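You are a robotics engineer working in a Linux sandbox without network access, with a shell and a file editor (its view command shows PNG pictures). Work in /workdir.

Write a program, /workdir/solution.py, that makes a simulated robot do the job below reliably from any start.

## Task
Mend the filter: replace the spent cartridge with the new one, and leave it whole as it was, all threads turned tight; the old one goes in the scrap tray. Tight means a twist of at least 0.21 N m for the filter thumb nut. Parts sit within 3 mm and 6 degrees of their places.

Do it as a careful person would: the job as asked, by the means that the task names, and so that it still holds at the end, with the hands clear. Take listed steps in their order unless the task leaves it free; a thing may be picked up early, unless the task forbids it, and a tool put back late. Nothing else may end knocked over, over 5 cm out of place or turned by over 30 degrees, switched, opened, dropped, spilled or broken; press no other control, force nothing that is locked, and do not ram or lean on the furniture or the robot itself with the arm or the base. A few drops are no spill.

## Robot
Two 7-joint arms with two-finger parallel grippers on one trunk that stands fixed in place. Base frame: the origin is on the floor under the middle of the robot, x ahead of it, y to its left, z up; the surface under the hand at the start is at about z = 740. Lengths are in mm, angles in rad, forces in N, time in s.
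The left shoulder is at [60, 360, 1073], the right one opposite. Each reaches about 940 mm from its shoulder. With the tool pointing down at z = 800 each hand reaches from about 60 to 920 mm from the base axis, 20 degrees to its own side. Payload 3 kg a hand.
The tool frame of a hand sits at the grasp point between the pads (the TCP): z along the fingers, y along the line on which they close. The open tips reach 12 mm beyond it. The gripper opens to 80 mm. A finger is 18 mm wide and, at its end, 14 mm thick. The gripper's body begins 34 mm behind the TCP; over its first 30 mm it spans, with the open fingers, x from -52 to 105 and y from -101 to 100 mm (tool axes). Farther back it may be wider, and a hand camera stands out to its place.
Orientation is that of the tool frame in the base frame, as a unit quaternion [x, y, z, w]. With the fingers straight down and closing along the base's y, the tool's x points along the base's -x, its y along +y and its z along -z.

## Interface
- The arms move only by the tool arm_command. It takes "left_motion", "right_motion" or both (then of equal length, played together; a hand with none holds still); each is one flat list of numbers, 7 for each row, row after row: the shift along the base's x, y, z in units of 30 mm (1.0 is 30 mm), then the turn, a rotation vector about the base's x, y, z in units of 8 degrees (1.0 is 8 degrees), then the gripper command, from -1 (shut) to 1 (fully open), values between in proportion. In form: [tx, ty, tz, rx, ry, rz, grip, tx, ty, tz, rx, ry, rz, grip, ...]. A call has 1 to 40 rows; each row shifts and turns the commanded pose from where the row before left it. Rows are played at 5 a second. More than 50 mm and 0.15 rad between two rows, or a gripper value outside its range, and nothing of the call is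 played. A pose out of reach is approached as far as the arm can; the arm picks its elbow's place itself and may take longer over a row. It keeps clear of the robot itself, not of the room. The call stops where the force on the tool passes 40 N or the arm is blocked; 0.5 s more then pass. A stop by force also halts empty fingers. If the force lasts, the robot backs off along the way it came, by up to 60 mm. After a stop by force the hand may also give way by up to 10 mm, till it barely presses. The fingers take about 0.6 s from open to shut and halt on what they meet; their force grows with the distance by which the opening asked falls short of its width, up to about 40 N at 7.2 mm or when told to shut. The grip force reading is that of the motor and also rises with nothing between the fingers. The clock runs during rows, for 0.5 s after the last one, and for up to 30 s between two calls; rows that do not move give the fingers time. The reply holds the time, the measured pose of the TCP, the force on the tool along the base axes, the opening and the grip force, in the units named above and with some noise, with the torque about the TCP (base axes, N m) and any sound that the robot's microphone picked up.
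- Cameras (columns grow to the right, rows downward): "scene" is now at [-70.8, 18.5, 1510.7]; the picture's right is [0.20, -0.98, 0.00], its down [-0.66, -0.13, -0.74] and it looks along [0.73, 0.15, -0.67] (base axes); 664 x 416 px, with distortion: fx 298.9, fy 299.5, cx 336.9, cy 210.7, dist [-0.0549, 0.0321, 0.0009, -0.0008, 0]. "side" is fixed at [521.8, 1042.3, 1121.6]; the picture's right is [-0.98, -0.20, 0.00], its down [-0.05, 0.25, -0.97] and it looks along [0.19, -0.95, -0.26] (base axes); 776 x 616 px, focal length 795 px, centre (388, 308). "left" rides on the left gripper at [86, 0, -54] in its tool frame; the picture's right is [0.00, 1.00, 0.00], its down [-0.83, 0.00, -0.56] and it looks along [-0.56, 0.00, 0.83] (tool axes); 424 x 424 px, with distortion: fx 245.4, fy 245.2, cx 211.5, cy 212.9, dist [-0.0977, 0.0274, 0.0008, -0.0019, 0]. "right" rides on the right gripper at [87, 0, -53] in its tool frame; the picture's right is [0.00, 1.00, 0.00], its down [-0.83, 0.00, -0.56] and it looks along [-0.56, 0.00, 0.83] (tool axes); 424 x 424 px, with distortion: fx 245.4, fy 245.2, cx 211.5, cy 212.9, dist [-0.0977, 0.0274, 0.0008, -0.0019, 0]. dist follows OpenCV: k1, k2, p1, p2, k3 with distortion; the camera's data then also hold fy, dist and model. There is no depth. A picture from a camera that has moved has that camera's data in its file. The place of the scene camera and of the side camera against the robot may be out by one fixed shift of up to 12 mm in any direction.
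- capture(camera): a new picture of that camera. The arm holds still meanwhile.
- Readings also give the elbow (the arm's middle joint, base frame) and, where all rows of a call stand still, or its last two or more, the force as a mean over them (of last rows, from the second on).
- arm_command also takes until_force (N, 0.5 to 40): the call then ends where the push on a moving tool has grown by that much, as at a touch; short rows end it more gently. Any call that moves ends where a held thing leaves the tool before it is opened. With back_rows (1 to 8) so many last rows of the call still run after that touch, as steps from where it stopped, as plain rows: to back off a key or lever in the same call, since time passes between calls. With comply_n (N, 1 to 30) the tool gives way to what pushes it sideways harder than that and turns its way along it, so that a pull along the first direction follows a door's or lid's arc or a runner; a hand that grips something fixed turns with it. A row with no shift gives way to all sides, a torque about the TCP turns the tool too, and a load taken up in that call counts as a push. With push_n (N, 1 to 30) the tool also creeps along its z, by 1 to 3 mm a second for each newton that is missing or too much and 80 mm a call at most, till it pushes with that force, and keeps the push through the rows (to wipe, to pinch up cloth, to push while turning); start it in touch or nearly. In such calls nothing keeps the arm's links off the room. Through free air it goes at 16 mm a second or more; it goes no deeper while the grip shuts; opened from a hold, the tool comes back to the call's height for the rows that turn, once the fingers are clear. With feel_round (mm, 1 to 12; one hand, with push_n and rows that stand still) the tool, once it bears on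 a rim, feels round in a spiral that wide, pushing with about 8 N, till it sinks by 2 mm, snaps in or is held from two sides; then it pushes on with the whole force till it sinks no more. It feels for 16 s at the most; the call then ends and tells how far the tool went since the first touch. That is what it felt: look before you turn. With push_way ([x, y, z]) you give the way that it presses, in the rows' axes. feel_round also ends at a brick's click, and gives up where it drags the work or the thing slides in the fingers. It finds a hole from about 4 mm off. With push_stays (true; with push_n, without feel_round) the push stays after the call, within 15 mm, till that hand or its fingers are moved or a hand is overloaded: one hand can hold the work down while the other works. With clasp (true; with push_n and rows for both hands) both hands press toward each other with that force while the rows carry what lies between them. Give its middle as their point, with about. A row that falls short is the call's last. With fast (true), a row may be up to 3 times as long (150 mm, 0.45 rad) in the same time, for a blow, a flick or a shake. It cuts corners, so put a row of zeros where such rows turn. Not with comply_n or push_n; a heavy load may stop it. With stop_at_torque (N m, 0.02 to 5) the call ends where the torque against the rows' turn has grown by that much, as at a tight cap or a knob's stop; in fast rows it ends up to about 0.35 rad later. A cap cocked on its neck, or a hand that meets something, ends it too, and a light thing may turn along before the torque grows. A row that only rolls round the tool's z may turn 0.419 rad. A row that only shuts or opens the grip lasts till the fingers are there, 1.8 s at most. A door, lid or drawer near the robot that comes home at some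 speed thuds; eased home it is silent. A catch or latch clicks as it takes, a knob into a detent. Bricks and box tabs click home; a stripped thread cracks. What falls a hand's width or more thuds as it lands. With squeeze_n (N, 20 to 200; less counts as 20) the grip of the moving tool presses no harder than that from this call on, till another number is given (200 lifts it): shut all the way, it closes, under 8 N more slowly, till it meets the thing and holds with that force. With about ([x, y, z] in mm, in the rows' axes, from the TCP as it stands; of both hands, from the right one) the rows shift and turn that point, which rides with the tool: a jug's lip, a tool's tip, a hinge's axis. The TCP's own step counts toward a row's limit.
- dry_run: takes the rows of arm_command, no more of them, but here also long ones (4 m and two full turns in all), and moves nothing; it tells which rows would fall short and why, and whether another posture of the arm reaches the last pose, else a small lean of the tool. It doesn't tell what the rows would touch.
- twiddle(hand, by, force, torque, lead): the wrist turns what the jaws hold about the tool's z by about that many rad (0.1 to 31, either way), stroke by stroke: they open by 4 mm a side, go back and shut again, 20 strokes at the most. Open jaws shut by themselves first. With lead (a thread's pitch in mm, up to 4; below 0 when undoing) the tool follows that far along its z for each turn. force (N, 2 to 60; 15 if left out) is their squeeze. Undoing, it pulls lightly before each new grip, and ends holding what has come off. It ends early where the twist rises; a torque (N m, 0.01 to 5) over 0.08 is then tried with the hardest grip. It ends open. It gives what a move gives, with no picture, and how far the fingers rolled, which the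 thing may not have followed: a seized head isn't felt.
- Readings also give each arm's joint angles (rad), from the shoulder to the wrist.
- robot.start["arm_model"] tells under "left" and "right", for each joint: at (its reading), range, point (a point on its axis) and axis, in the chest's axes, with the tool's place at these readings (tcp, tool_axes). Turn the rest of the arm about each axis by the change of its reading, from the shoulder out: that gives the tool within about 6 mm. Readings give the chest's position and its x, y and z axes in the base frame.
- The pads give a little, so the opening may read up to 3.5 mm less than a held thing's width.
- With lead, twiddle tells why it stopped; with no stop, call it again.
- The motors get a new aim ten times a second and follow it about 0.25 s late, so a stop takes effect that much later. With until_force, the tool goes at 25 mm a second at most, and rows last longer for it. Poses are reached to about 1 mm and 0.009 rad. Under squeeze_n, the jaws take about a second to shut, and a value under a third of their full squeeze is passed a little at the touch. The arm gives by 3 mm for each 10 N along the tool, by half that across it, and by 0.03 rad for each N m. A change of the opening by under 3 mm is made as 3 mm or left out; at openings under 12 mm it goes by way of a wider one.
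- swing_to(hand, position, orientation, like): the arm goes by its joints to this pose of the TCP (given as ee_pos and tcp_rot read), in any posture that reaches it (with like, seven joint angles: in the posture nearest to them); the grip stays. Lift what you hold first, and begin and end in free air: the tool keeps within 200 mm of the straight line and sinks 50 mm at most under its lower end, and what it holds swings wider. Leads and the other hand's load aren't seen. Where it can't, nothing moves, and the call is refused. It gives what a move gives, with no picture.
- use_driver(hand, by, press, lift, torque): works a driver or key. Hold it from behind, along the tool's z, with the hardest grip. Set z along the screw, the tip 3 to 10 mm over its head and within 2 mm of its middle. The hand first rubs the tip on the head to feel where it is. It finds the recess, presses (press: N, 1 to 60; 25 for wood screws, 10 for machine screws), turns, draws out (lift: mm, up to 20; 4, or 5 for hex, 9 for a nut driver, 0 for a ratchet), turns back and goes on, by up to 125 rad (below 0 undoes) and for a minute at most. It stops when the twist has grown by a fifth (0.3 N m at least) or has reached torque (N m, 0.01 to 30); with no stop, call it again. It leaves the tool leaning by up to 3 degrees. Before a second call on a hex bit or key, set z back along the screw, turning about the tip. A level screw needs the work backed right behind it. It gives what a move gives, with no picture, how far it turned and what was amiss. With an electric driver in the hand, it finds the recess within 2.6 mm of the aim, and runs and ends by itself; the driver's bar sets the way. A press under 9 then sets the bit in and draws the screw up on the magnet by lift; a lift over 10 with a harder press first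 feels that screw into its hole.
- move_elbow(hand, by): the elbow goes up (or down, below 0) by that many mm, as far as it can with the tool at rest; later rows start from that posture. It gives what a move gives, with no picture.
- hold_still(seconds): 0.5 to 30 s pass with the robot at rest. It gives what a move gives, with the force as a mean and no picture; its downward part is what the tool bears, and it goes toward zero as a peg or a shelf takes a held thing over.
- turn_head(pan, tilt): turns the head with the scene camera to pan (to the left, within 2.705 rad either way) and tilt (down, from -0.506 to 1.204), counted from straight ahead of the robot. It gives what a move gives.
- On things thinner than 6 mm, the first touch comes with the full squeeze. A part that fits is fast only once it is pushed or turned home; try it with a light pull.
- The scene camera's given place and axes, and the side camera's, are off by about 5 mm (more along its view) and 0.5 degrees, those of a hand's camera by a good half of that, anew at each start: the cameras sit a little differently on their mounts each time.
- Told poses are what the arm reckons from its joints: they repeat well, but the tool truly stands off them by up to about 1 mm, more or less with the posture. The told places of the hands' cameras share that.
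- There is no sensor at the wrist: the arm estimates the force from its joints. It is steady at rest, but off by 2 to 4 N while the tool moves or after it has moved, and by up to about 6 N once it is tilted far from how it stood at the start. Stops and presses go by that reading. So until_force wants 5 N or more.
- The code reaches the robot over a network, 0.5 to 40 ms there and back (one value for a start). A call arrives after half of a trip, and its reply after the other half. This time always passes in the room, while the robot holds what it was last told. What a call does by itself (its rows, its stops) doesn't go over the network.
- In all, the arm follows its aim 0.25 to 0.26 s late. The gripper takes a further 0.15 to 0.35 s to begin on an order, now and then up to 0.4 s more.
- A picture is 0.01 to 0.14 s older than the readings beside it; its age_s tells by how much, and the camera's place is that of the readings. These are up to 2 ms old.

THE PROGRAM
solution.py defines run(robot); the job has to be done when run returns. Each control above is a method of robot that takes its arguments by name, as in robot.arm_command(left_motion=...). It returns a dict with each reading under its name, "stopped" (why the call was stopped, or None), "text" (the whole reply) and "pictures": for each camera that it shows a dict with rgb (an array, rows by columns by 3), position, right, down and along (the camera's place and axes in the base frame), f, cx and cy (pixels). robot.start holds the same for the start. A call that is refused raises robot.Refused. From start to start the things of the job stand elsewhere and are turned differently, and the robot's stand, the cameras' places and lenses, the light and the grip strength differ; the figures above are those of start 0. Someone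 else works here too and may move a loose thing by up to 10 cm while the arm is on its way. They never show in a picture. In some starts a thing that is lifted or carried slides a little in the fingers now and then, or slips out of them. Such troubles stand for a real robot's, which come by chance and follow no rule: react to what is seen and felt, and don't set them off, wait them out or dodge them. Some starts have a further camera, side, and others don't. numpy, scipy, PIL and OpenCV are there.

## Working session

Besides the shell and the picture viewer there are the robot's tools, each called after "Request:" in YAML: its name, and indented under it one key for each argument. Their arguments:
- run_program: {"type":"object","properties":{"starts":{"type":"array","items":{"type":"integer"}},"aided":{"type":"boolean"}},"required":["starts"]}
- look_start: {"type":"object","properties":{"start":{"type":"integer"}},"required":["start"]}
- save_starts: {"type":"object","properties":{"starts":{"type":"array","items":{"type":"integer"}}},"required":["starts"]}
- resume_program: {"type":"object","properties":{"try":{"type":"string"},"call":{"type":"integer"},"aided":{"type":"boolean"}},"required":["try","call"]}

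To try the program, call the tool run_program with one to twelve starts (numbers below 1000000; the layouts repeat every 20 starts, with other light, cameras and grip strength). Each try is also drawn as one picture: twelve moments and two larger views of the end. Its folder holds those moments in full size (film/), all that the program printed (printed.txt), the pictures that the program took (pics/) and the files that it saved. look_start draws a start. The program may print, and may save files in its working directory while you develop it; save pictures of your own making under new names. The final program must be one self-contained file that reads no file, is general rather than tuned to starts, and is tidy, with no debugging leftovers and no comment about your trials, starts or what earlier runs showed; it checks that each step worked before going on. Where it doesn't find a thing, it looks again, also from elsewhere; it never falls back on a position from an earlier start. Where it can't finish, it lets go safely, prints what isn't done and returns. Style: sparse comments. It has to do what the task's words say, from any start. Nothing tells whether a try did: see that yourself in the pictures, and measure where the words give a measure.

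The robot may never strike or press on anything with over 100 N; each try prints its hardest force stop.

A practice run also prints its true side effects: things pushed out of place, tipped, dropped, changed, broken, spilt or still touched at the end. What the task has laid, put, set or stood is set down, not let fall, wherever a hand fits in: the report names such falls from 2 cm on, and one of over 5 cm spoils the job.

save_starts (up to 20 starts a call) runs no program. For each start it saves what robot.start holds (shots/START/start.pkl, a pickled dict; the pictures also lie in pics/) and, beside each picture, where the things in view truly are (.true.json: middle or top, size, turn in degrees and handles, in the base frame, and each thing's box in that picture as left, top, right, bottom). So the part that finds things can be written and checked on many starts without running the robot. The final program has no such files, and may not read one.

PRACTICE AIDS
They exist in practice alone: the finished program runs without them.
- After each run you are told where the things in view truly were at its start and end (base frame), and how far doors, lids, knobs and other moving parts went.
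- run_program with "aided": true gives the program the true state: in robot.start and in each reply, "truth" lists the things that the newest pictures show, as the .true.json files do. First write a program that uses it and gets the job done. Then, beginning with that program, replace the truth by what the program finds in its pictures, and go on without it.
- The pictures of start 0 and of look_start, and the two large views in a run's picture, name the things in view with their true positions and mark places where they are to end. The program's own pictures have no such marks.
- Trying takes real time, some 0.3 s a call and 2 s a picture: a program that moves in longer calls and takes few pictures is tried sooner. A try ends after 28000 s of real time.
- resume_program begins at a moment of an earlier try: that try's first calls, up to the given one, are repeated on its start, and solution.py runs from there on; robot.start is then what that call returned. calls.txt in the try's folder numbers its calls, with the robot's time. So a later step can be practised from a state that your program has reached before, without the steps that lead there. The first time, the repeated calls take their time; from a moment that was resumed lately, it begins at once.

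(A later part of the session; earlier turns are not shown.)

```bash
cd /workdir && cp final.py final_v5.py && sed -n 520,1000p solution.py
```

```text
        if self.tray.pose is not None:
            for out in heading(azimuth(self.tray.pose[3:]) + np.arange(0, 360, 90)):
                found.append(column(self.tray.pose[:3] + 58.5 * out, BOARD + 30, 0, 3, 120, out))
        return np.array(found + [p.obstacle() for p in self.parts if p.pose is not None and p not in without])

    def floor(self, points):
        columns = np.array(self.surfaces())
        return np.max(np.where(gaps(np.atleast_2d(points), columns) <= 0, columns[:, -1], 0), 1)

    def rise(self, points, beside, above, without=()):
        """How far these points have to go up to be clear of everything; below 0 if they have room to spare."""
        columns = self.obstacles(without)
        return np.max(np.where(gaps(points, columns) < beside, columns[:, -1] + above - points[:, 2:], -1000))

    def propped(self, part, pose):
        """Whether a part could stay in this odd pose: something has to hold it up, and it can't sink in."""
        points, columns = part.points(pose), self.obstacles([part])
        lowest = self.floor(points).min()
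        near = columns[np.any(gaps(points, columns) < 4, 0), -1]
        return near.max() > lowest > 0 and points[:, 2].min() > lowest - 3

    def has_room(self, thing, pose, share=0.4):
        """Whether that share of a part's thickness would be clear of the filter and the tray's walls there."""
        if thing not in self.parts or self.board.pose is None:
            return True
        thick = min(thing.radius, thing.height / 2)
        core = pose[:3] + np.outer([-1, 0, 1], pose[3:]) * (thing.height / 2 - thick)
        columns = self.obstacles([thing, *self.loose()])
        beside, above = np.maximum(gaps(core, columns), 0), np.maximum(core[:, 2:] - columns[:, -1], 0)
        return np.hypot(beside, above).min() > share * thick

    def in_tray(self, part):
        inside = column(self.tray.pose, 0, 0, 90, 90, self.tray.pose[3:])
        low = part.pose[2] - part.rest(lean_of(part.pose)) < TRAY_FLOOR + 6
        return low and gaps(part.pose[None], [inside])[0, 0] <= 0

    def unexplained(self, view, thing):
        """The view in which to seek a thing. The bowl hardly shows against the filter, nor the nut against the tray."""
        known = [t for t in (self.head, self.tray, *self.loose()) if t.pose is not None and t is not thing]
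        backdrop = {self.bowl: self.head, self.nut: self.tray}.get(thing)
        return view.less(known, backdrop) if thing in self.parts else view

    def search(self, thing, view, near=None, radius=150):
        """The best matches of a thing at rest in a picture, two for each way in which it can lie."""
        view = self.unexplained(view, thing)
        middle = np.r_[near[:2], TABLE + 25] if near is not None else view.eye + view.axes[2] * (
            view.eye[2] - TABLE) / max(-view.axes[2, 2], 0.5)
        size = thing.size * view.focal[0] / np.linalg.norm(view.eye - middle)
        blur = min((1.2, 2, 3, 4.5, 6), key=lambda b: abs(b - 0.2 * size))
        piece = thing.shape[0]
        stands_out = np.max([view.shade(mix, round(size / 2.5, 1)) - view.shade(mix, round(min(2.5 * size, 70)))
                             for mix in piece.mixes], 0)
        stride = int(np.ceil(1.2 * blur))
        likely = (stands_out > 0.25 * piece.contrast) | (thing is self.board)
        if thing.brown:
            likely &= view.brown(size / 2.5)
        pixels = stride * np.argwhere((view.free & likely)[::stride, ::stride])
        if not len(pixels):
            return []
        rays = view.rays(pixels[np.argsort(-stands_out[tuple(pixels.T)])][:, ::-1].astype(float))
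        rays = rays[rays[:, 2] < -0.2]
        levels, rays = np.tile(thing.levels, len(rays)), np.repeat(rays, len(thing.levels), 0)
        matches = []
        for height, ways in thing.stances:
            points = view.eye + rays * ((levels + height - view.eye[2]) / rays[:, 2])[:, None]
            floor = self.floor(points)
            valid = floor == levels if thing in self.parts else (floor > 0) & (floor <= BLOCK)
            if near is not None:
                valid &= apart(points, near) < radius
            points = points[valid][:60000 // len(ways)]
            if not len(points):
                continue
            poses = np.c_[np.repeat(points, len(ways), 0), np.tile(ways, (len(points), 1))]
            scores = agreement(thing.shape, view, poses, blur)
            for _ in range(2):
                pose = poses[scores.argmax()]
                matches.append(refine(thing, [view], pose, thing.spread(pose), (2 * blur + 2, blur + 3, 4, 3, 2.5)))
                scores[apart(poses, pose) < 0.7 * thing.size] = -1
        return sorted((m for m in matches if self.has_room(thing, m.pose)), key=lambda m: -m.score)

    def track(self, thing, view, tolerance):
        """Checks a thing against a picture and follows it if it has moved. False if it isn't seen there."""
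        match = refine(thing, [self.unexplained(view, thing)], thing.pose, thing.spread(thing.pose))
        if match.score < SURE:
            moved = best(self.search(thing, view, thing.pose))
            if moved.score > max(LIKELY, match.score + 0.12):
                match = moved
        if match.score < LIKELY:
            return False
        if apart(match.pose, thing.pose) > tolerance or abs(match.pose[3:] @ thing.pose[3:]) < 0.99:
            if thing is self.head:
                self.put_head(match.pose)
            else:
                thing.pose = match.pose
        return True

    def refresh(self, view):
        for thing in (self.head, self.tray, *self.loose()):
            if view.share(thing) > 0.7:
                self.track(thing, view, 4)


# ---------------------------------------------------------------- the arms

class Setback(Exception):
    """A step went wrong in a way that another attempt may mend."""


class OutOfReach(Setback):
    """The arm can't go where it was sent."""


class Blocked(Setback):
    """The arm met something on its way."""


class Slip(Setback):
    def __init__(self, part):
        super().__init__(f'the {part.name} slipped out')
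        self.part = part


class Stuck(Exception):
    """The job can't be finished."""


def orientation(yaw, tilt, bank=0):
    """The tool points down, turned by yaw; a tilt swings its tips ahead and its camera down, a bank to the left."""
    return Rot.from_euler('XZY', [bank, yaw, -tilt], degrees=True) * Rot.from_quat([0, 1, 0, 0])


def turned(turn, pose, shift=0):
    return np.r_[turn.apply(pose[:3]) + shift, turn.apply(pose[3:])]


def hand_points(opening):
    """Points on the fingers, the gripper's body, its camera and its stem, in the tool frame."""
    body = [(x, y, -34 - 0.25 * abs(x)) for x in np.linspace(-52, 52, 11) for y in np.linspace(-101, 101, 21)]
    sides = [(x, y, z) for x in (-52, 52) for y in np.linspace(-101, 101, 17) for z in range(-106, -57, 12)]
    camera = [(x, y, z) for x, z in ((66, -38), (80, -34), (93, -34), (105, -34), (108, -52), (112, -70), (95, -88))
              for y in range(-22, 23, 11)]
    fingers = [(x, side * (opening / 2 + y), z) for side in (-1, 1) for x in (-9, 0, 9)
               for y, z in ((0, 12), (7, 12), (14, 12), (0, -5), (15, -8), (23, -19), (32, -30))]
    stem = [(*58 * way[:2], z) for way in heading(np.arange(0, 360, 10)) for z in range(-280, -120, 12)]
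    return np.array(body + sides + camera + fingers + stem)


# The underside of the wrist's housing, which reaches far out to the side.
HOUSING = np.array([(x, y, -100 * (1 - (np.hypot(x, y) / 135) ** 3) ** (1 / 3))
                    for x in range(-132, 133, 12) for y in range(-132, 133, 12) if np.hypot(x, y) < 135])


class Arm:
    """One arm. Rows are relative, so it keeps the pose that was last asked for."""

    CAMERA = np.array([86.0, 0.0, -54.0])

    def __init__(self, robot, side):
        self.robot, self.side = robot, side
        self.sign = 1 if side == 'left' else -1
        self.shoulder = np.array([60.0, 360.0 * self.sign, 1073.0])
        self.home = np.array([330.0, 340.0 * self.sign, 1150.0])
        self.opening = 80.0
        self.mount = None
        self.part = self.hold = None
        self.slid = self.gripped = 0.0
        self.aim, self.balked, self.unfit = None, [], set()
        self.adopt(robot.start)

    def reading(self, name):
        return np.array(self.reply[f'{self.side}_{name}'], float)

    def adopt(self, reply):
        self.reply = reply
        self.at, self.turn = self.reading('ee_pos'), Rot.from_quat(self.reading('tcp_rot'))
        _, across, along = self.turn.as_matrix().T
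        wound = self.bearing(self.at) + self.sign * np.degrees(self.reading('joint angles')[6])
        yaw = wound + (azimuth(across) - 90 - wound + 180) % 360 - 180
        self.angles = np.array([yaw, np.degrees(np.arctan2(along @ heading(yaw), -along[2]))])

    def bearing(self, point):
        return azimuth(point[:2] - self.shoulder[:2])

    def arc(self, goal, n):
        """Points from here to the goal that keep their distance from the shoulder."""
        ends = [(apart(point, self.shoulder), self.bearing(point), point[2]) for point in (self.at, goal)]
        radii, bearings, heights = np.linspace(*ends, n).T
        return self.shoulder * [1, 1, 0] + radii[:, None] * heading(bearings) + heights[:, None] * UP

    def windings(self, point, *yaws):
        """The ways to write these yaws that the last joint can turn to."""
        bearing = self.bearing(point)
        return [y for yaw in yaws for y in (yaw - 360, yaw, yaw + 360) if -198 < self.sign * (y - bearing) < 110]

    def awkward(self, point, yaw, tilt):
        """A small cost for turning the tool from its easiest yaw."""
        return abs(yaw - self.bearing(point) * abs(tilt) / 70) / 6

    def wrist(self, at, angles):
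        """Where the last joint but one is at this pose of the tool."""
        along = orientation(*angles).apply(UP)
        flange = at[:3] - 207 * along
        return flange + 88 * unit(np.cross(np.cross(along, self.shoulder - flange), along))

    def elbow(self, wrist):
        """Where the raised elbow is when the wrist is there."""
        reach, upper, fore = wrist - self.shoulder, 327, 393
        span = np.linalg.norm(reach)
        bend = np.arccos(np.clip((span ** 2 + upper ** 2 - fore ** 2) / (2 * span * upper), -1, 1))
        slope = np.arcsin(reach[2] / span) + bend
        return self.shoulder + upper * (np.cos(slope) * heading(azimuth(reach)) + np.sin(slope) * UP)

    def spans(self, at, angles, spare=0):
        """Whether the pose is in reach, spares the waiting hand and the wall at the elbow, and has not failed."""
        flange, wrist = at[:3] - 207 * orientation(*angles).apply(UP), self.wrist(at, angles)
        return (260 < np.linalg.norm(wrist - self.shoulder) < 710 - spare
                and apart(flange, self.home * [1, -1, 1]) > 170 and np.any(self.elbow(wrist)[:2] > (60, -410))
                and not any(apart(at, a) < 25 and np.all(abs(angles - b) < (40, 6)) for a, b in self.balked))

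    def cramped(self, at, tilt):
        """Whether the wrist can't bend up enough for this tilt so near the shoulder. Only the left elbow may help."""
        wrist = self.wrist(at, (self.bearing(at), tilt))
        forearm = wrist - self.elbow(wrist)
        slant = np.degrees(np.arctan2(forearm @ heading(self.bearing(at)), -forearm[2]))
        return tilt - slant > (23 if self.side == 'left' else 18)

    def suits(self, at, tilt):
        return self.spans(at, (self.bearing(at), tilt), 5) and not self.cramped(at, tilt)

    def points(self, at, angles, opening=None, loaded=True):
        points = hand_points(self.opening if opening is None else opening)
        if loaded and self.part:
            points = np.r_[points, self.part.points(self.hold)]
        return np.r_[orientation(*angles).apply(points) + at, HOUSING + self.wrist(at, angles)]

    def rows(self, path, step, degrees=8):
        rows, at, turn = [], self.at, self.turn
        for point, angles in path:
            shift, spin = point - at, (orientation(*angles) * turn.inv()).as_rotvec(degrees=True)
            n = int(np.ceil(max(np.linalg.norm(shift) / step, np.linalg.norm(spin) / degrees, 1)))
            rows += [[*shift / 30 / n, *spin / 8 / n]] * n
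            at, turn = point, orientation(*angles)
        return rows

    def motion(self, rows):
        return {f'{self.side}_motion': [float(x) for row in rows for x in (*row, self.opening / 40 - 1)]}

    def reaches(self, path):
        """Whether the arm can go through these poses one after the other."""
        self.aim = path[-1]
        if not all(self.spans(*pose) for pose in path):
            return False
        steps = []
        for (a, turn_a), (b, turn_b) in zip([(self.at, self.angles), *path], path):
            n = int(np.max(np.abs(np.subtract(turn_b, turn_a))) // 35) + 1
            steps += zip(np.linspace(a, b, n + 1)[1:], np.linspace(turn_a, turn_b, n + 1)[1:])
        try:
            return 'every row is in reach' in self.robot.dry_run(**self.motion(self.rows(steps, 2000, 90)))['text']
        except self.robot.Refused:
            return False

    def heed(self, reply):
        """Takes in the reply to a move; returns why the move was stopped, if it was."""
        self.reply, stopped = reply, reply['stopped']
        slipped = self.part and (self.reading('gripper_width') < 8 or 'left the tool' in (stopped or ''))
        if stopped or slipped:
            self.adopt(reply)
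        if slipped:
            lost, self.part = self.part, None
            raise Slip(lost)
        return stopped

    def send(self, rows, **options):
        """Plays rows; True if a touch or a feel ended them."""
        for first in range(0, len(rows), 40):
            stopped = self.heed(self.robot.arm_command(**self.motion(rows[first:first + 40]), **options))
            if stopped and ('feel_round' in options or 'as was asked' in stopped):
                return True
            if stopped:
                raise Blocked(stopped)
        return False

    def follow(self, path, step=30, **options):
        """Goes through (point, angles) poses; True if a touch ended it."""
        goal, angles = path[-1]
        far = np.linalg.norm(goal - self.at) > 3
        if self.send(self.rows(path, step), **options):
            return True
        self.adopt(self.reply)
        slack = (self.turn * orientation(*angles).inv()).as_rotvec()
        if np.linalg.norm(self.at - goal) > 4 or np.linalg.norm(slack) > 0.05:
            raise OutOfReach(f'the {self.side} arm fell short')
        self.at = goal + 0.5 * far * (self.at - goal)
        self.turn = Rot.from_rotvec(0.5 * far * slack) * orientation(*angles)
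        self.angles = np.array(angles, float)
        return False

    def unbank(self, clear, upright):
        """Draws a level hand back and points it down again, even if its load slips meanwhile."""
        try:
            self.follow([clear, upright] if abs(self.turn.apply(UP)[2]) < 0.5 else [upright], 25)
        except Slip:
            self.follow([upright], 25)
        self.angles = self.angles[:2]

    def cruise(self, path, wary):
        """Follows a long path with the elbow up; the right one has a wall beside it and is watched all the way."""
        done = 0
        while done < len(path):
            elbow, bearing = self.reading('elbow'), self.bearing(self.at)
            aside = (elbow - self.shoulder) @ heading(bearing - 90)
            winged = self.side == 'right' and (aside > 20 and elbow[1] < -395 or aside > 70 and bearing > 20)
            if winged or abs(aside) > 70 and not (done or self.part):
                with suppress(self.robot.Refused):
                    self.heed(self.robot.move_elbow(hand=self.side, by=200))
                    self.adopt(self.reply)
            if wary and winged and (abs(self.reading('joint angles')[0]) > 1.3 or self.reading('elbow')[1] < -400):
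                raise OutOfReach('the elbow is swinging out')
            stage = len(path) if self.side == 'left' else 4 if elbow[1] > -340 else 2
            self.follow(path[done:done + stage], 11 if self.part else 33)
            done += stage

    def twisted(self):
        """Whether the upper arm or the forearm has rolled far from its usual posture."""
        return np.max(np.abs(self.reading('joint angles')[[2, 4]])) > 1.5

    def swing(self, at, angles):
        """Goes through free air by its joints, to end in its usual posture."""
        out = self.sign * np.radians(self.bearing(at))
        like = [-out, 0, 0, 2.4, 0, 1, self.sign * np.radians(angles[0]) - out]
        try:
            stopped = self.heed(self.robot.swing_to(hand=self.side, position=at.tolist(), like=like,
                                                    orientation=orientation(*angles).as_quat().tolist()))
        except self.robot.Refused as refusal:
            raise OutOfReach(str(refusal))
        self.adopt(self.reply)
        if stopped:
            raise Setback(stopped)

    def lift(self, by, step=15):
        self.follow([(self.at + by * UP, self.angles)], step)

    def lower(self, goal, step):
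        """Goes down to the goal or to a touch, which it tries twice; returns how far it stayed above the goal."""
        touched = np.inf
        while self.follow([(goal, self.angles)], step, until_force=7):
            above = self.at[2] - goal[2]
            if above < 1 or touched - above < 1.5:
                return above
            touched = above
            self.lift(2.5)
            step = min(step, 1.5)
        return 0.0

    def jaws(self, opening, squeeze=40):
        if opening:
            self.part = self.hold = None
        self.opening = opening
        self.send([[0] * 6], squeeze_n=squeeze)
        return self.reading('gripper_width')

    def grasp(self, part, pose):
        """Notes that the shut fingers hold this part."""
        self.part, self.slid, self.gripped = part, 0.0, self.reading('gripper_width')
        self.hold = turned(self.turn.inv(), pose - np.r_[self.at, 0, 0, 0]) * [1, 0, 1, 1, 0, 1]
        self.hold[3:] = unit(self.hold[3:])

    def twiddle(self, **options):
        self.adopt(self.robot.twiddle(hand=self.side, **options))
        self.opening = float(self.reading('gripper_width'))
        return self.reply['stopped']

    def look(self, close=False):
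        """A picture; what is close lies in the hand's shade, where its colour can't be trusted."""
        pic = self.robot.capture(camera=self.side)['pictures'][self.side]
        return View(pic, np.zeros(6) if self.mount is None else self.mount, self.reading('gripper_width'), not close)


# ---------------------------------------------------------------- the job

TIGHT = 0.25  # N m, a margin over the 0.21 that is asked for
ALL_ROUND = np.arange(-180, 180, 15.0)
TILTS = (0, 45, -45, 20, -20, 35, -35, -50, 10, -10, 55)
Grasp = namedtuple('Grasp', 'cost at angles width opening axis')


def release_tilt(part, tilt):
    """The tool's tilt for letting go of a part that is upright at `tilt`, and how far the part then leans."""
    stances, slack = (((0, 35), (90, 22), (180, 35)), 11) if part.tall else (((0, 22), (180, 22)), 70)
    for lean, highest in stances:
        wanted = tilt - lean * np.sign(tilt)
        chosen = np.clip(wanted, -50, highest)
        if abs(wanted - chosen) <= slack:
            return chosen, lean + abs(wanted - chosen)
    return 0, np.inf


class Job:
    def __init__(self, robot):
        self.robot = robot
        self.bench = Bench()
        self.arms = [Arm(robot, 'left'), Arm(robot, 'right')]
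        self.doubted = self.gauged = np.zeros(6)
        self.empty_grips = []

    # ------------------------------------------------------------ getting about

    def travel(self, goal, angles, retries=2):
        """Takes the tool to the goal, or as near over it as is clear. A load goes low and slowly."""
        arm = self.arm
        n = int(max(apart(goal, arm.at) / 20, np.max(np.abs(angles - arm.angles)) / 7)) + 2
        points, turns = arm.arc(goal, n), np.linspace(arm.angles, angles, n)
        need = np.array([p[2] + self.bench.rise(arm.points(p, a), 13, 19) for p, a in zip(points, turns)])
        if need.max() > 1200:
            raise OutOfReach('there is no clear way')
        need[1:], need[:-1] = np.maximum(need[1:], need[:-1]), np.maximum(need[:-1], need[1:])
        need = np.maximum(need, min(arm.at[2], goal[2]) if arm.part else points[:, 2])
        need[[0, -1]] = np.maximum(need[[0, -1]], points[[0, -1], 2])
        steps = np.arange(n)
        points[:, 2] = np.max(need - 25 * abs(steps[:, None] - steps), 1)
        if points[0, 2] > arm.at[2] + 1:
            arm.lift(points[0, 2] - arm.at[2], 15 if arm.part else 25)
        try:
            arm.cruise(list(zip(points, turns))[1:], retries > 0)
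        except OutOfReach:
            if not retries:
                raise
            self.untwist()
            self.travel(goal, angles, retries - 1)

    def untwist(self):
        """Rises into free air and brings the arm back to its usual posture there."""
        arm = self.arm
        with suppress(OutOfReach):
            arm.lift(max(self.bench.rise(arm.points(arm.at, arm.angles), 150, 70), 0), 25)
            arm.swing(arm.at, arm.angles)

    def retire(self):
        """Takes the empty hand out of the way, and the arm back to its usual posture."""
        with suppress(OutOfReach, Blocked):
            self.travel(self.arm.home, np.zeros(2))
            if not self.arm.twisted():
                return
        self.arm.swing(self.arm.home, (0, 0))

    def use(self, arm, precisely=True):
        if arm is not self.arm:
            self.retire()
            self.arm = arm
        if precisely and arm.mount is None:
            self.calibrate()

    def peer(self, point, distance, slant, yaws=(0,)):
        """A picture of the point from that distance and slant, at the first yaw that leaves the hand clear."""
        arm, options = self.arm, []
        arm.opening = 80.0
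        ahead, back = arm.bearing(point), arm.bearing(point) - 180 * arm.sign
        ways = [(yaw, 0) for yaw in yaws if yaw in arm.windings(point, yaw)]
        ways += [(ahead, tilt) for tilt in (10, 20, 30, 40, 50)]
        for yaw, tilt in ways + [(back, tilt) for tilt in (0, 15, 30) if distance < 300]:
            off = np.radians(max(slant - tilt, min(slant, 28)))
            sight = Arm.CAMERA + distance * np.array([-np.sin(off), 0, np.cos(off)])
            at = point[:3] - orientation(yaw, tilt).apply(sight)
            rise = max(self.bench.rise(arm.points(at, (yaw, tilt)), 13, 19), 0)
            if arm.spans(at + rise * UP, (yaw, tilt), 8):
                cost = rise + len(options) + 3 * tilt + 1000 * (yaw == back)
                options.append((cost, at, np.array([yaw, tilt], float)))
        if not options:
            raise OutOfReach(f'the {arm.side} hand can\'t get a look')
        arm.aim = min(options, key=lambda option: option[0])[1:]
        self.travel(*arm.aim)
        return arm.look()

    def overview(self):
        return self.peer(self.bench.place(-90, 0), 470, 26)

    def scene(self):
        return View(self.robot.capture(camera='scene')['pictures']['scene'])

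    # ------------------------------------------------------------ finding things
```

View /workdir/runs/068_start201/film.png

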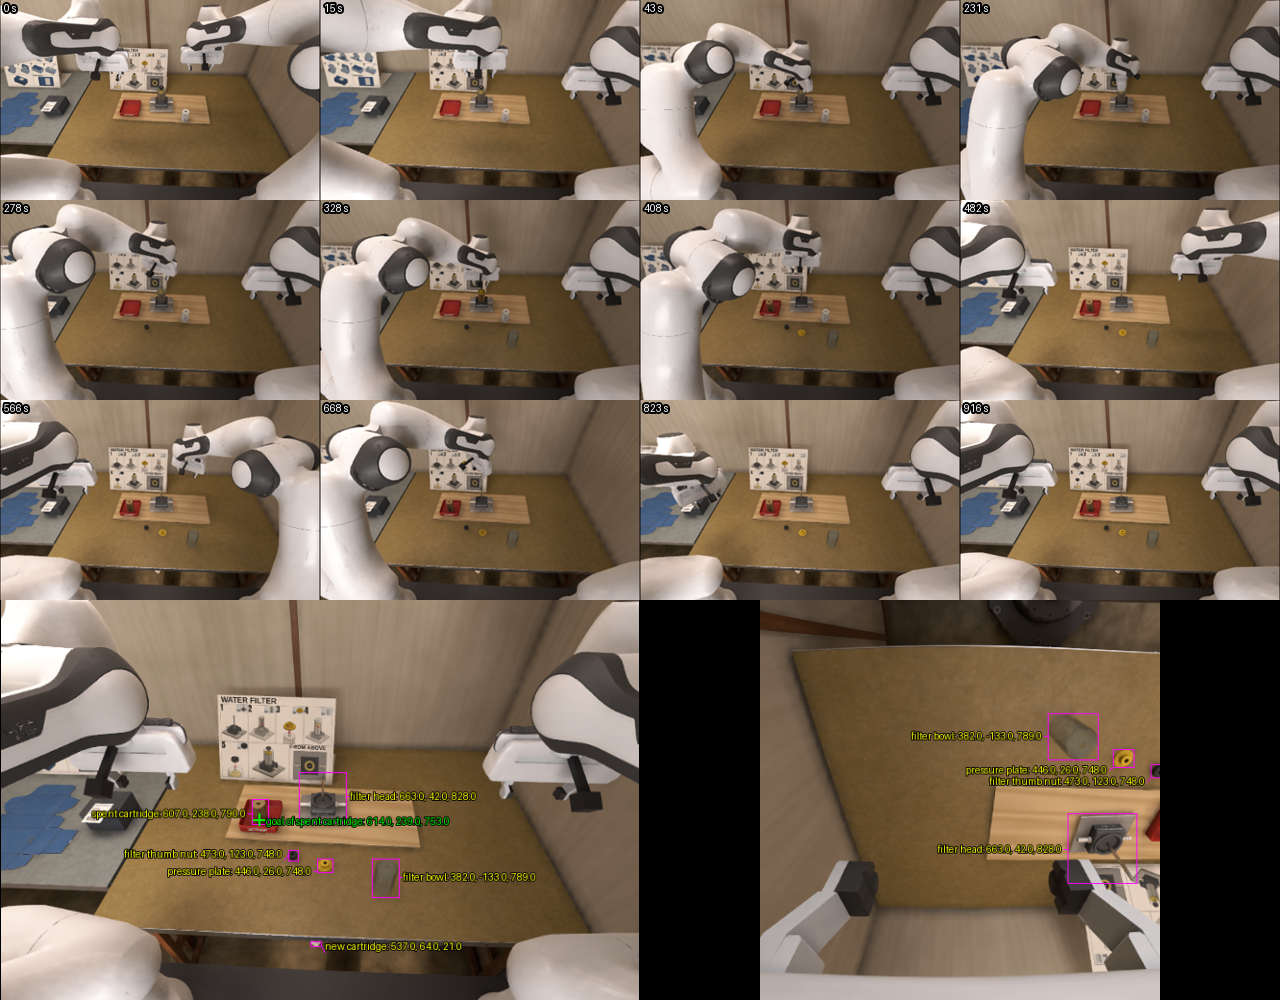

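```bash
cd /workdir && sed -n 1000,1400p solution.py
```

```text
    # ------------------------------------------------------------ finding things

    def first_looks(self):
        yield self.scene()
        for self.arm in self.arms:
            yield self.peer(np.array([600.0, 120.0 * self.arm.sign, TABLE]), 500, 30)
            self.retire()
        for pan in (0.0, 0.5, -0.5):
            self.robot.turn_head(pan=pan, tilt=0.8)
            yield self.scene()

    def survey(self):
        bench = self.bench
        for self.arm in self.arms:
            self.retire()
        for view in self.first_looks():
            guess = best(bench.search(bench.head, view))
            if guess.score < POSSIBLE:
                continue
            self.use(min(self.arms, key=lambda arm: apart(arm.shoulder, guess.pose)), False)
            for shift in ([-90, 0, 0], [-110, 60, 0], [-110, -60, 0]):
                view = self.peer(guess.pose[:3] + shift, 490, 26)
                head = best(bench.search(bench.head, view, guess.pose))
                board = best(bench.search(bench.board, view, guess.pose))
                tray = best(bench.search(bench.tray, view))
                if min(head.score, board.score, tray.score) > LIKELY:
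                    bench.put_head(head.pose)
                    bench.board.pose, bench.tray.pose = board.pose, tray.pose
                    new = best(bench.search(bench.new, view))
                    bench.new.pose = new.pose if new.score > LIKELY else None
                    return
        raise Stuck('the filter, its board or the scrap tray was not found')

    def calibrate(self):
        """Finds how the hand's camera sits on its mount, from pictures of the filter from several sides."""
        arm, bench = self.arm, self.bench
        for _ in range(3):
            views = []
            for yaw, distance in ((0, 200), (65, 200), (65, 135), (0, 135), (-75, 135), (-75, 200)):
                slant = np.degrees(np.arcsin(Arm.CAMERA[0] / distance))
                yaw += 0.3 * arm.bearing(bench.head.pose)
                views.append(self.peer(np.r_[bench.head.pose[:2], 890], distance, slant, [yaw]))
                if len(views) == 1:
                    bench.track(bench.head, views[0], 2)
            tops = [part for part in bench.stack if part is not bench.bowl][-1:]
            head, slack = (self.gauged, 0.7) if apart(self.gauged, bench.head.pose) < 12 else (bench.head.pose, 5)

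            def model(x):
                for view in views:
                    view.remount(x[:6])
                edges = outline(bench.head.shape, views, x[6:12])
                for part in tops:
                    edges += outline(part.shape, views, np.r_[x[6:8], part.pose[2] + x[12], UP])
                return edges
            spread = [3, 3, 3, 0.01, 0.01, 0.01, slack, slack, 0, 0.1, 0.1, 0, 0.3]
            x = settle(model, np.r_[np.zeros(6), head, 0], spread, (12, 10, 8, 6, 4, 3, 2.5, 2.5))
            model(x)
            if min(agreement(bench.head.shape, view, x[6:12])[0] for view in views) > POSSIBLE:
                arm.mount, self.gauged = x[:6], np.r_[x[6:9], unit(x[9:12])]
                bench.put_head(self.gauged.copy())
                return
            bench.refresh(self.overview())
        raise Stuck('the filter can\'t be seen well enough')

    def examine(self, part, guess, bar=LIKELY):
        """Two close looks at a part that lies loose; sets its pose if they agree."""
        bench = self.bench
        for aside in (0, 50, -50):
            views = [self.peer(guess, 150 + part.height, 16)]
            matches = bench.search(part, views[0], guess)
            seen = best(matches)
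            if part.tall and seen.score < LIKELY:
                seen = best([seen, *leaning(part, [bench.unexplained(views[0], part)], guess)])
            if seen.score < POSSIBLE:
                return False
            moved, guess = apart(seen.pose, guess), seen.pose
            if moved > 45:
                continue
            part.pose, way = guess, aside + (30 < lean_of(guess) < 150) * azimuth(guess[3:])
            yaws = sorted(range(-90, 91, 30), key=lambda yaw: abs((yaw - way + 90) % 180 - 90))
            views.append(self.peer(guess, 112 + 0.8 * part.height, 44, yaws))
            views = [bench.unexplained(view, part) for view in views]
            matches = [m for m in matches if apart(m.pose, guess) < 30] + bench.search(part, views[1], guess, 30)
            score, part.pose = self.weigh(part, views, guess, matches)
            worse, better = sorted(merit(part, view, part.pose) for view in views) if score else (0, 0)
            if score > bar and worse > bar - 0.12 or better > bar + 0.13 and worse > 0.2:
                if part is bench.bowl and 30 < lean_of(part.pose) < 150:
                    self.find_closed_end(views)
                return True
            part.pose = None
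        return False

    def find_closed_end(self, views):
        """Points the lying bowl's axis at its closed end; in doubt away from the robot, as it is easily stood up."""
        bowl = self.bench.bowl
        bowl.pose = max((bowl.pose, bowl.pose * [1, 1, 1, -1, -1, -1]),
                        key=lambda pose: sum(open_foot(view, pose) for view in views) + 0.005 * pose[3])

    def weigh(self, part, views, guess, matches):
        """Of several readings of a part, the one that all views bear out best; it may lean on something."""
        resting = []
        for _, pose in matches:
            score, fitted = refine(part, views, pose, np.add(part.spread(pose), [0, 0, 0.7, 0, 0, 0]))
            fitted[2] = pose[2]
            resting.append(Match(score + part.handicap(fitted), fitted))
        resting.sort(key=lambda m: -m.score)
        plain, odd = best(resting), [refit(part, views, m.pose) for m in resting[:5]]
        if part.tall and plain.score < SURE:
            odd += leaning(part, views, guess)

        def differs(pose):
            return not resting or abs(lean_of(pose) - lean_of(plain.pose)) > 7 or abs(pose[2] - plain.pose[2]) > 5
        return best([plain, *(m for m in odd if differs(m.pose) and self.bench.propped(part, m.pose))])

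    def veiled(self, view):
        """Whether the plate's yellow is dulled, as it is behind the bowl."""
        head = self.bench.head.pose
        near = azimuth(view.eye - head[:3])
        disc = np.r_[head[:2], self.bench.plate.seat - 3] + 17 * heading(near + np.arange(-80, 81, 10))
        base = np.r_[head[:2], BASE] + 55 * heading(near + np.arange(-60, 61, 10))
        return view.blue(base) - view.blue(disc) < 0.8

    def height_on_rod(self, part, views):
        """The best match of a part that is threaded on the rod; its seat is favoured."""
        rises = np.arange(0, ROD_TOP + part.height / 2 - part.seat + 1)
        poses = self.bench.seated(part) + rises[:, None] * np.eye(6)[2]
        scores = np.mean([agreement(part.shape, view, poses) for view in views], 0)
        k = np.argmax(scores + 0.03 * (rises == 0))
        return Match(scores[k], poses[k])

    def examine_rod(self, part):
        """Looks at the filter from three sides; sets the part's pose if it is on the rod."""
        bench, views = self.bench, []
        for yaw, distance, slant in ((-55, 210, 30), (55, 190, 34), (0, 145, 38)):
            views.append(self.peer(np.r_[bench.head.pose[:2], 890], distance, slant, [yaw]))
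            if len(views) == 1 and not bench.track(bench.head, views[0], 2):
                bench.refresh(self.overview())
                raise Setback('the filter is not where it was')
            part.pose = self.height_on_rod(part, views).pose
        head = refine(bench.head, views, bench.head.pose, bench.head.spread(bench.head.pose))
        if head.score < POSSIBLE:
            raise Setback('the filter is not where it was')
        bench.put_head(head.pose)
        if part is bench.bowl:
            part.pose = self.seat_bowl() if sum(self.veiled(view) for view in views) > 1 else None
        else:
            match = self.height_on_rod(part, views)
            part.pose = match.pose if match.score > POSSIBLE else None
        return part.pose is not None

    def seat_bowl(self):
        """Feels how high the clear bowl sits. If it hangs on the rod's tip, centres it and lets it down first."""
        arm, bench, bowl = self.arm, self.bench, self.bench.bowl
        seated = bowl.pose = bench.seated(bowl)
        top, axis = seated[2] + bowl.height / 2, seated[:3] * [1, 1, 0]
        for tries, across in enumerate((0, 90, 0, 90, 0)):
            angles = np.array([arm.bearing(seated) - across * arm.sign, 0])
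            spot = axis - 18 * heading(angles[0]) + (top + 12 - 8) * UP
            self.travel(spot + 105 * UP, angles)
            arm.jaws(6)
            excess = arm.lower(spot, 5) - 8
            arm.lift(30)
            arm.jaws(80)
            if excess < 3:
                return seated if excess > -4 else None
            if excess < 10 or tries == 4:
                return seated + excess * np.eye(6)[2]
            grip = axis + (seated[2] + bowl.grips[0]) * UP
            arm.follow([(np.r_[axis[:2], arm.at[2]], angles)])
            arm.lower(grip + excess * UP, 5)
            arm.jaws(0, 20)
            arm.lower(grip, 1.5)
            arm.jaws(80)
            arm.lift(50)

    def lookouts(self, yaw):
        """Pictures that between them cover the table."""
        yield self.overview()
        for place in ((-260, 0), (-260, 280), (-260, -280), (60, -250), (60, 250), (-100, 400), (-100, -430),
                      (-230, 430), (230, -300)):
            point = self.bench.place(*place)
            nearer = min(self.arms, key=lambda arm: apart(arm.shoulder, point))
            if apart(self.arm.shoulder, point) > 850 or apart(nearer.home, point) < 170:
                self.use(nearer, False)
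            with suppress(OutOfReach):
                yield self.peer(point, 380, 22, [yaw * np.sign(self.arm.bearing(point)), 0])

    def locate(self, part):
        """Finds a part afresh, with the hand that is then to move it."""
        bench = self.bench
        if self.arm.twisted():
            self.retire()
        if part in bench.stack:
            self.use(self.arm_for(part, bench.seated(part)))
            if self.examine_rod(part):
                return
            bench.stack.remove(part)
        if not (self.comb(part, 0, LIKELY) or self.comb(part, 50, 0.4)):
            raise Stuck(f'the {part.name} was not found')

    def comb(self, part, yaw, bar):
        """Searches the table and the rod for a part; True once a close look matches it better than the bar."""
        bench, refuted = self.bench, [pose for sought, pose in self.empty_grips if sought is part]
        for count, view in enumerate(self.lookouts(yaw)):
            bench.refresh(view)
            guesses = [] if part.pose is None else [part.pose]
            part.pose = None
            for score, pose in bench.search(part, view):
                tries = sum(apart(pose, other) < 40 for other in refuted + 2 * guesses)
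                if score > POSSIBLE and tries < 2:
                    guesses.append(pose)
            for guess in guesses[:2]:
                self.use(self.arm_for(part, guess))
                with suppress(OutOfReach):
                    if self.examine(part, guess, bar):
                        return True
                part.pose = None
                refuted.append(guess)
            if count == 0 and len(bench.stack) == len(bench.under(part)):
                self.use(self.arm_for(part, bench.seated(part)))
                if self.examine_rod(part):
                    bench.stack.append(part)
                    return True
        return False

    def arm_for(self, part, pose):
        """The left arm, unless the right one gets better to the part at that pose, or on to where it belongs."""
        bench = self.bench
        goal = bench.tray.pose if part is bench.spent else np.r_[bench.head.pose[:2], ROD_TOP + part.height]
        tilt = -45 if part.tall and 30 < lean_of(pose) < 150 else part.tilt
        if part is bench.spent and apart(pose, goal) < 60:
            tilt = 0

        def fitness(arm):
            def gets_to(target, tilt):
                return arm.spans(target[:3] + 20 * UP, (arm.bearing(target), tilt), 5)
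            return (gets_to(pose, max(0.6 * tilt, 0)), gets_to(goal, 0.6 * part.tilt), part not in arm.unfit,
                    arm.suits(pose[:3] + 23 * UP, tilt), arm.side == 'left')
        return max(self.arms, key=fitness)

    # ------------------------------------------------------------ taking

    def grasps(self, arm, part, pose):
        """Ways to take a part at this pose; those are cheap from which it can well be stood up."""
        centre, axis, lean = pose[:3], pose[3:], lean_of(pose)
        level = not 12 < lean < 155
        ways = ALL_ROUND if level else azimuth(axis) + np.array([0, 180, 20, 200, -20, 160])
        for yaw, tilt in product(arm.windings(centre, *ways), TILTS):
            skew = 0 if level else abs(axis @ heading(yaw + 90))
            upright_at = (tilt + np.degrees(np.arctan2(axis @ heading(yaw), axis[2])) * (lean > 12) + 180) % 360 - 180
            last_tilt, last_lean = release_tilt(part, upright_at)
            cost = abs(tilt) / 4 + arm.awkward(centre, yaw, tilt) + 600 * skew
            if abs(upright_at - part.tilt) > 3:
                cost += 60 + 3 * last_lean * (abs(upright_at) < 175) + abs(last_tilt - part.tilt * (last_lean < 45))
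            if tilt > 0 or abs(yaw - arm.bearing(centre)) > 90:
                cost += 600 * arm.cramped(centre + 23 * UP, abs(tilt))
            width = 2 * part.radius
            heights = [np.interp(90 - abs(90 - abs(upright_at)), (0, 45), part.grips) - 20 * skew * part.tall]
            if lean > 155:
                heights[0] *= -1
            elif part.tall and last_lean > 45:
                heights = part.height * np.array([0.1, -0.1, 0.33, -0.33])
            elif part.tall or lean < 12 or abs(upright_at) < 25:
                width = part.width
            else:
                heights = [np.mean(part.profile[part.profile[:, 0] > part.radius - 1, 1])]
            offsets = [0] if part.tall else [0, -5, 5, -8.5, 8.5]
            for (k, height), offset in product(enumerate(heights), offsets) if np.isfinite(cost) else ():
                yield Grasp(cost + 20 * k + 150 * abs(offset), centre + height * axis + offset * heading(yaw),
                            np.array([yaw, tilt], float), width, width + 30 * skew, axis)

    def clear_grasps(self, arm, part, pose, without=(), dearest=np.inf):
        """The grasps that have room, the cheapest first, with the fingers opened as far as there is room for."""
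        lean = lean_of(pose)
        poses = [pose, pose * [1, 1, 1, -1, -1, -1]] if part.two_ended and lean > 25 else [pose]
        for grasp in sorted((g for pose in poses for g in self.grasps(arm, part, pose)), key=lambda g: g.cost):
            if grasp.cost > dearest or not arm.spans(grasp.at, grasp.angles):
                continue
            for opening in np.minimum([grasp.opening + 26, grasp.opening + 12], 80):
                swept = np.concatenate([arm.points(grasp.at, grasp.angles, w, False) for w in (opening, grasp.width)])
                rise = self.bench.rise(swept, 4, 2, [part, *without])
                if rise < (8 if part.tall or 12 < lean < 155 else 2.5):
                    yield grasp._replace(at=grasp.at + max(rise, 0) * UP, opening=opening)
                    break

    def choose_grasp(self, part, *without):
        for grasp in self.clear_grasps(self.arm, part, part.pose, without):
            if self.arm.reaches([(grasp.at + 70 * UP, grasp.angles), (grasp.at, grasp.angles)]):
                return grasp
        return None

    def confirm(self, part):
        """Checks that a part is still there, unless a fresh search has already refuted that doubt."""
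        thing = self.bench.head if part in self.bench.stack else part
        if apart(thing.pose, self.doubted) < 3:
            return
        view = self.arm.look(close=thing is part)
        seen = refine(thing, [view], thing.pose, [5, 5, 0, 0, 0, 0])
        if view.share(thing) > 0.7 and (seen.score < 0.4 or apart(seen.pose, thing.pose) > 4):
            self.doubted = thing.pose.copy()
            raise Setback(f'the {thing.name} has moved')

    def take(self, part):
        if part is self.bench.nut and part in self.bench.stack:
            return self.unscrew()
        grasp = self.choose_grasp(part)
        if grasp is None:
            return self.make_room(part)
        self.approach(part, grasp)
        self.grip(part, grasp)
        if abs(self.upright_tilt()) > 174:
            self.turn_over()

    def approach(self, part, grasp):
        self.arm.opening = grasp.opening
        self.travel(grasp.at + max(part.height - 30, 45) * UP, grasp.angles)
        self.confirm(part)
        if self.arm.lower(grasp.at, 5) > 3:
            raise Blocked(f'the hand met something at the {part.name}')
        if part not in self.bench.stack:
            self.confirm(part)

    def grip(self, part, grasp):
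        width = self.arm.jaws(0)
        if width < 8 and part not in self.bench.stack:
            self.empty_grips.append((part, part.pose))
            part.pose = None
        if abs(width - grasp.width + 1) > 4:
            raise Setback(f'the fingers missed the {part.name}')
        part.pose[3:] = grasp.axis
        self.lifted(part)

    def turn_over(self):
        """Passes the held part to the other hand, which takes it by its other end."""
        giver, part = self.arm, self.arm.part
        taker, = (arm for arm in self.arms if arm is not giver)

        def pose(arm, distance, bank=90):
            return (np.array([430.0, 50 + distance * arm.sign, 1000.0]),
                    np.array([90 * (arm is giver), 0, bank]) * -arm.sign)
        taker.opening = min(part.width + 26, 80)
        try:
            for self.arm in (giver, taker):
                at, angles = pose(self.arm, 220, 0)
                self.travel(at, angles[:2])
                with suppress(OutOfReach):
                    self.arm.swing(at, angles)
        finally:
            self.arm = giver
        try:
            giver.follow([pose(giver, 160), pose(giver, giver.hold[2])], 25)
            taker.follow([pose(taker, 160), pose(taker, part.grips[0] + 35)], 25)
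            touched = taker.follow([pose(taker, part.grips[0])], 5, until_force=12)
            if touched or abs(taker.jaws(0, 20) - part.width) > 5:
                taker.jaws(80)
                raise Setback(f'the {part.name} could not be passed on')
            taker.grasp(part, turned(giver.turn, giver.hold, giver.at))
            giver.jaws(80)
            taker.jaws(0)
        finally:
            self.arm, idle = (giver, taker) if giver.part else (taker, giver)
            for arm in (idle, self.arm):
                arm.unbank(pose(arm, 160), pose(arm, 220, 0))
            self.arm, busy = idle, self.arm
            self.use(busy, False)

    def lifted(self, part):
        self.arm.grasp(part, part.pose)
        part.pose = None
        if part in self.bench.stack:
            self.bench.stack.remove(part)

    def make_room(self, part):
        """Moves away what keeps the hand from this part, a loose one or the top of the filter, or lifts it clear."""
        bench = self.bench
        near = [p for p in bench.loose() if p is not part and apart(p.pose, part.pose) < 320]
        blocking = [p for p in near if self.choose_grasp(part, p)]
        if not blocking and self.choose_grasp(part, *near):
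            blocking = near
        for other in sorted(blocking, key=lambda p: apart(p.pose, part.pose)):
            if self.examine(other, other.pose) and self.choose_grasp(other):
                self.take(other)
                self.set_aside()
                break
        else:
            lying = part.tall and 80 < lean_of(part.pose) < 100
            if lying and self.ease_out(part):
                self.set_aside()
            elif bench.stack and part not in bench.stack and self.choose_grasp(part, *bench.stack):
                top = bench.stack[-1]
                self.persist(self.throw_out if top is bench.spent else self.take_off, top)
            elif lying:
                self.slide_out(part)
        raise Setback(f'there was no room to take the {part.name}')

    def ease_out(self, part):
        """Takes a part that lies along a low wall: one finger reaches over the wall and rolls it clear first."""
        arm, bench = self.arm, self.bench
        for distance, side in product((18, 26), (90, -90)):
            shift = distance * heading(azimuth(part.pose[3:]) + side)
            rolled = part.pose + np.r_[shift, 0, 0, 0]
```

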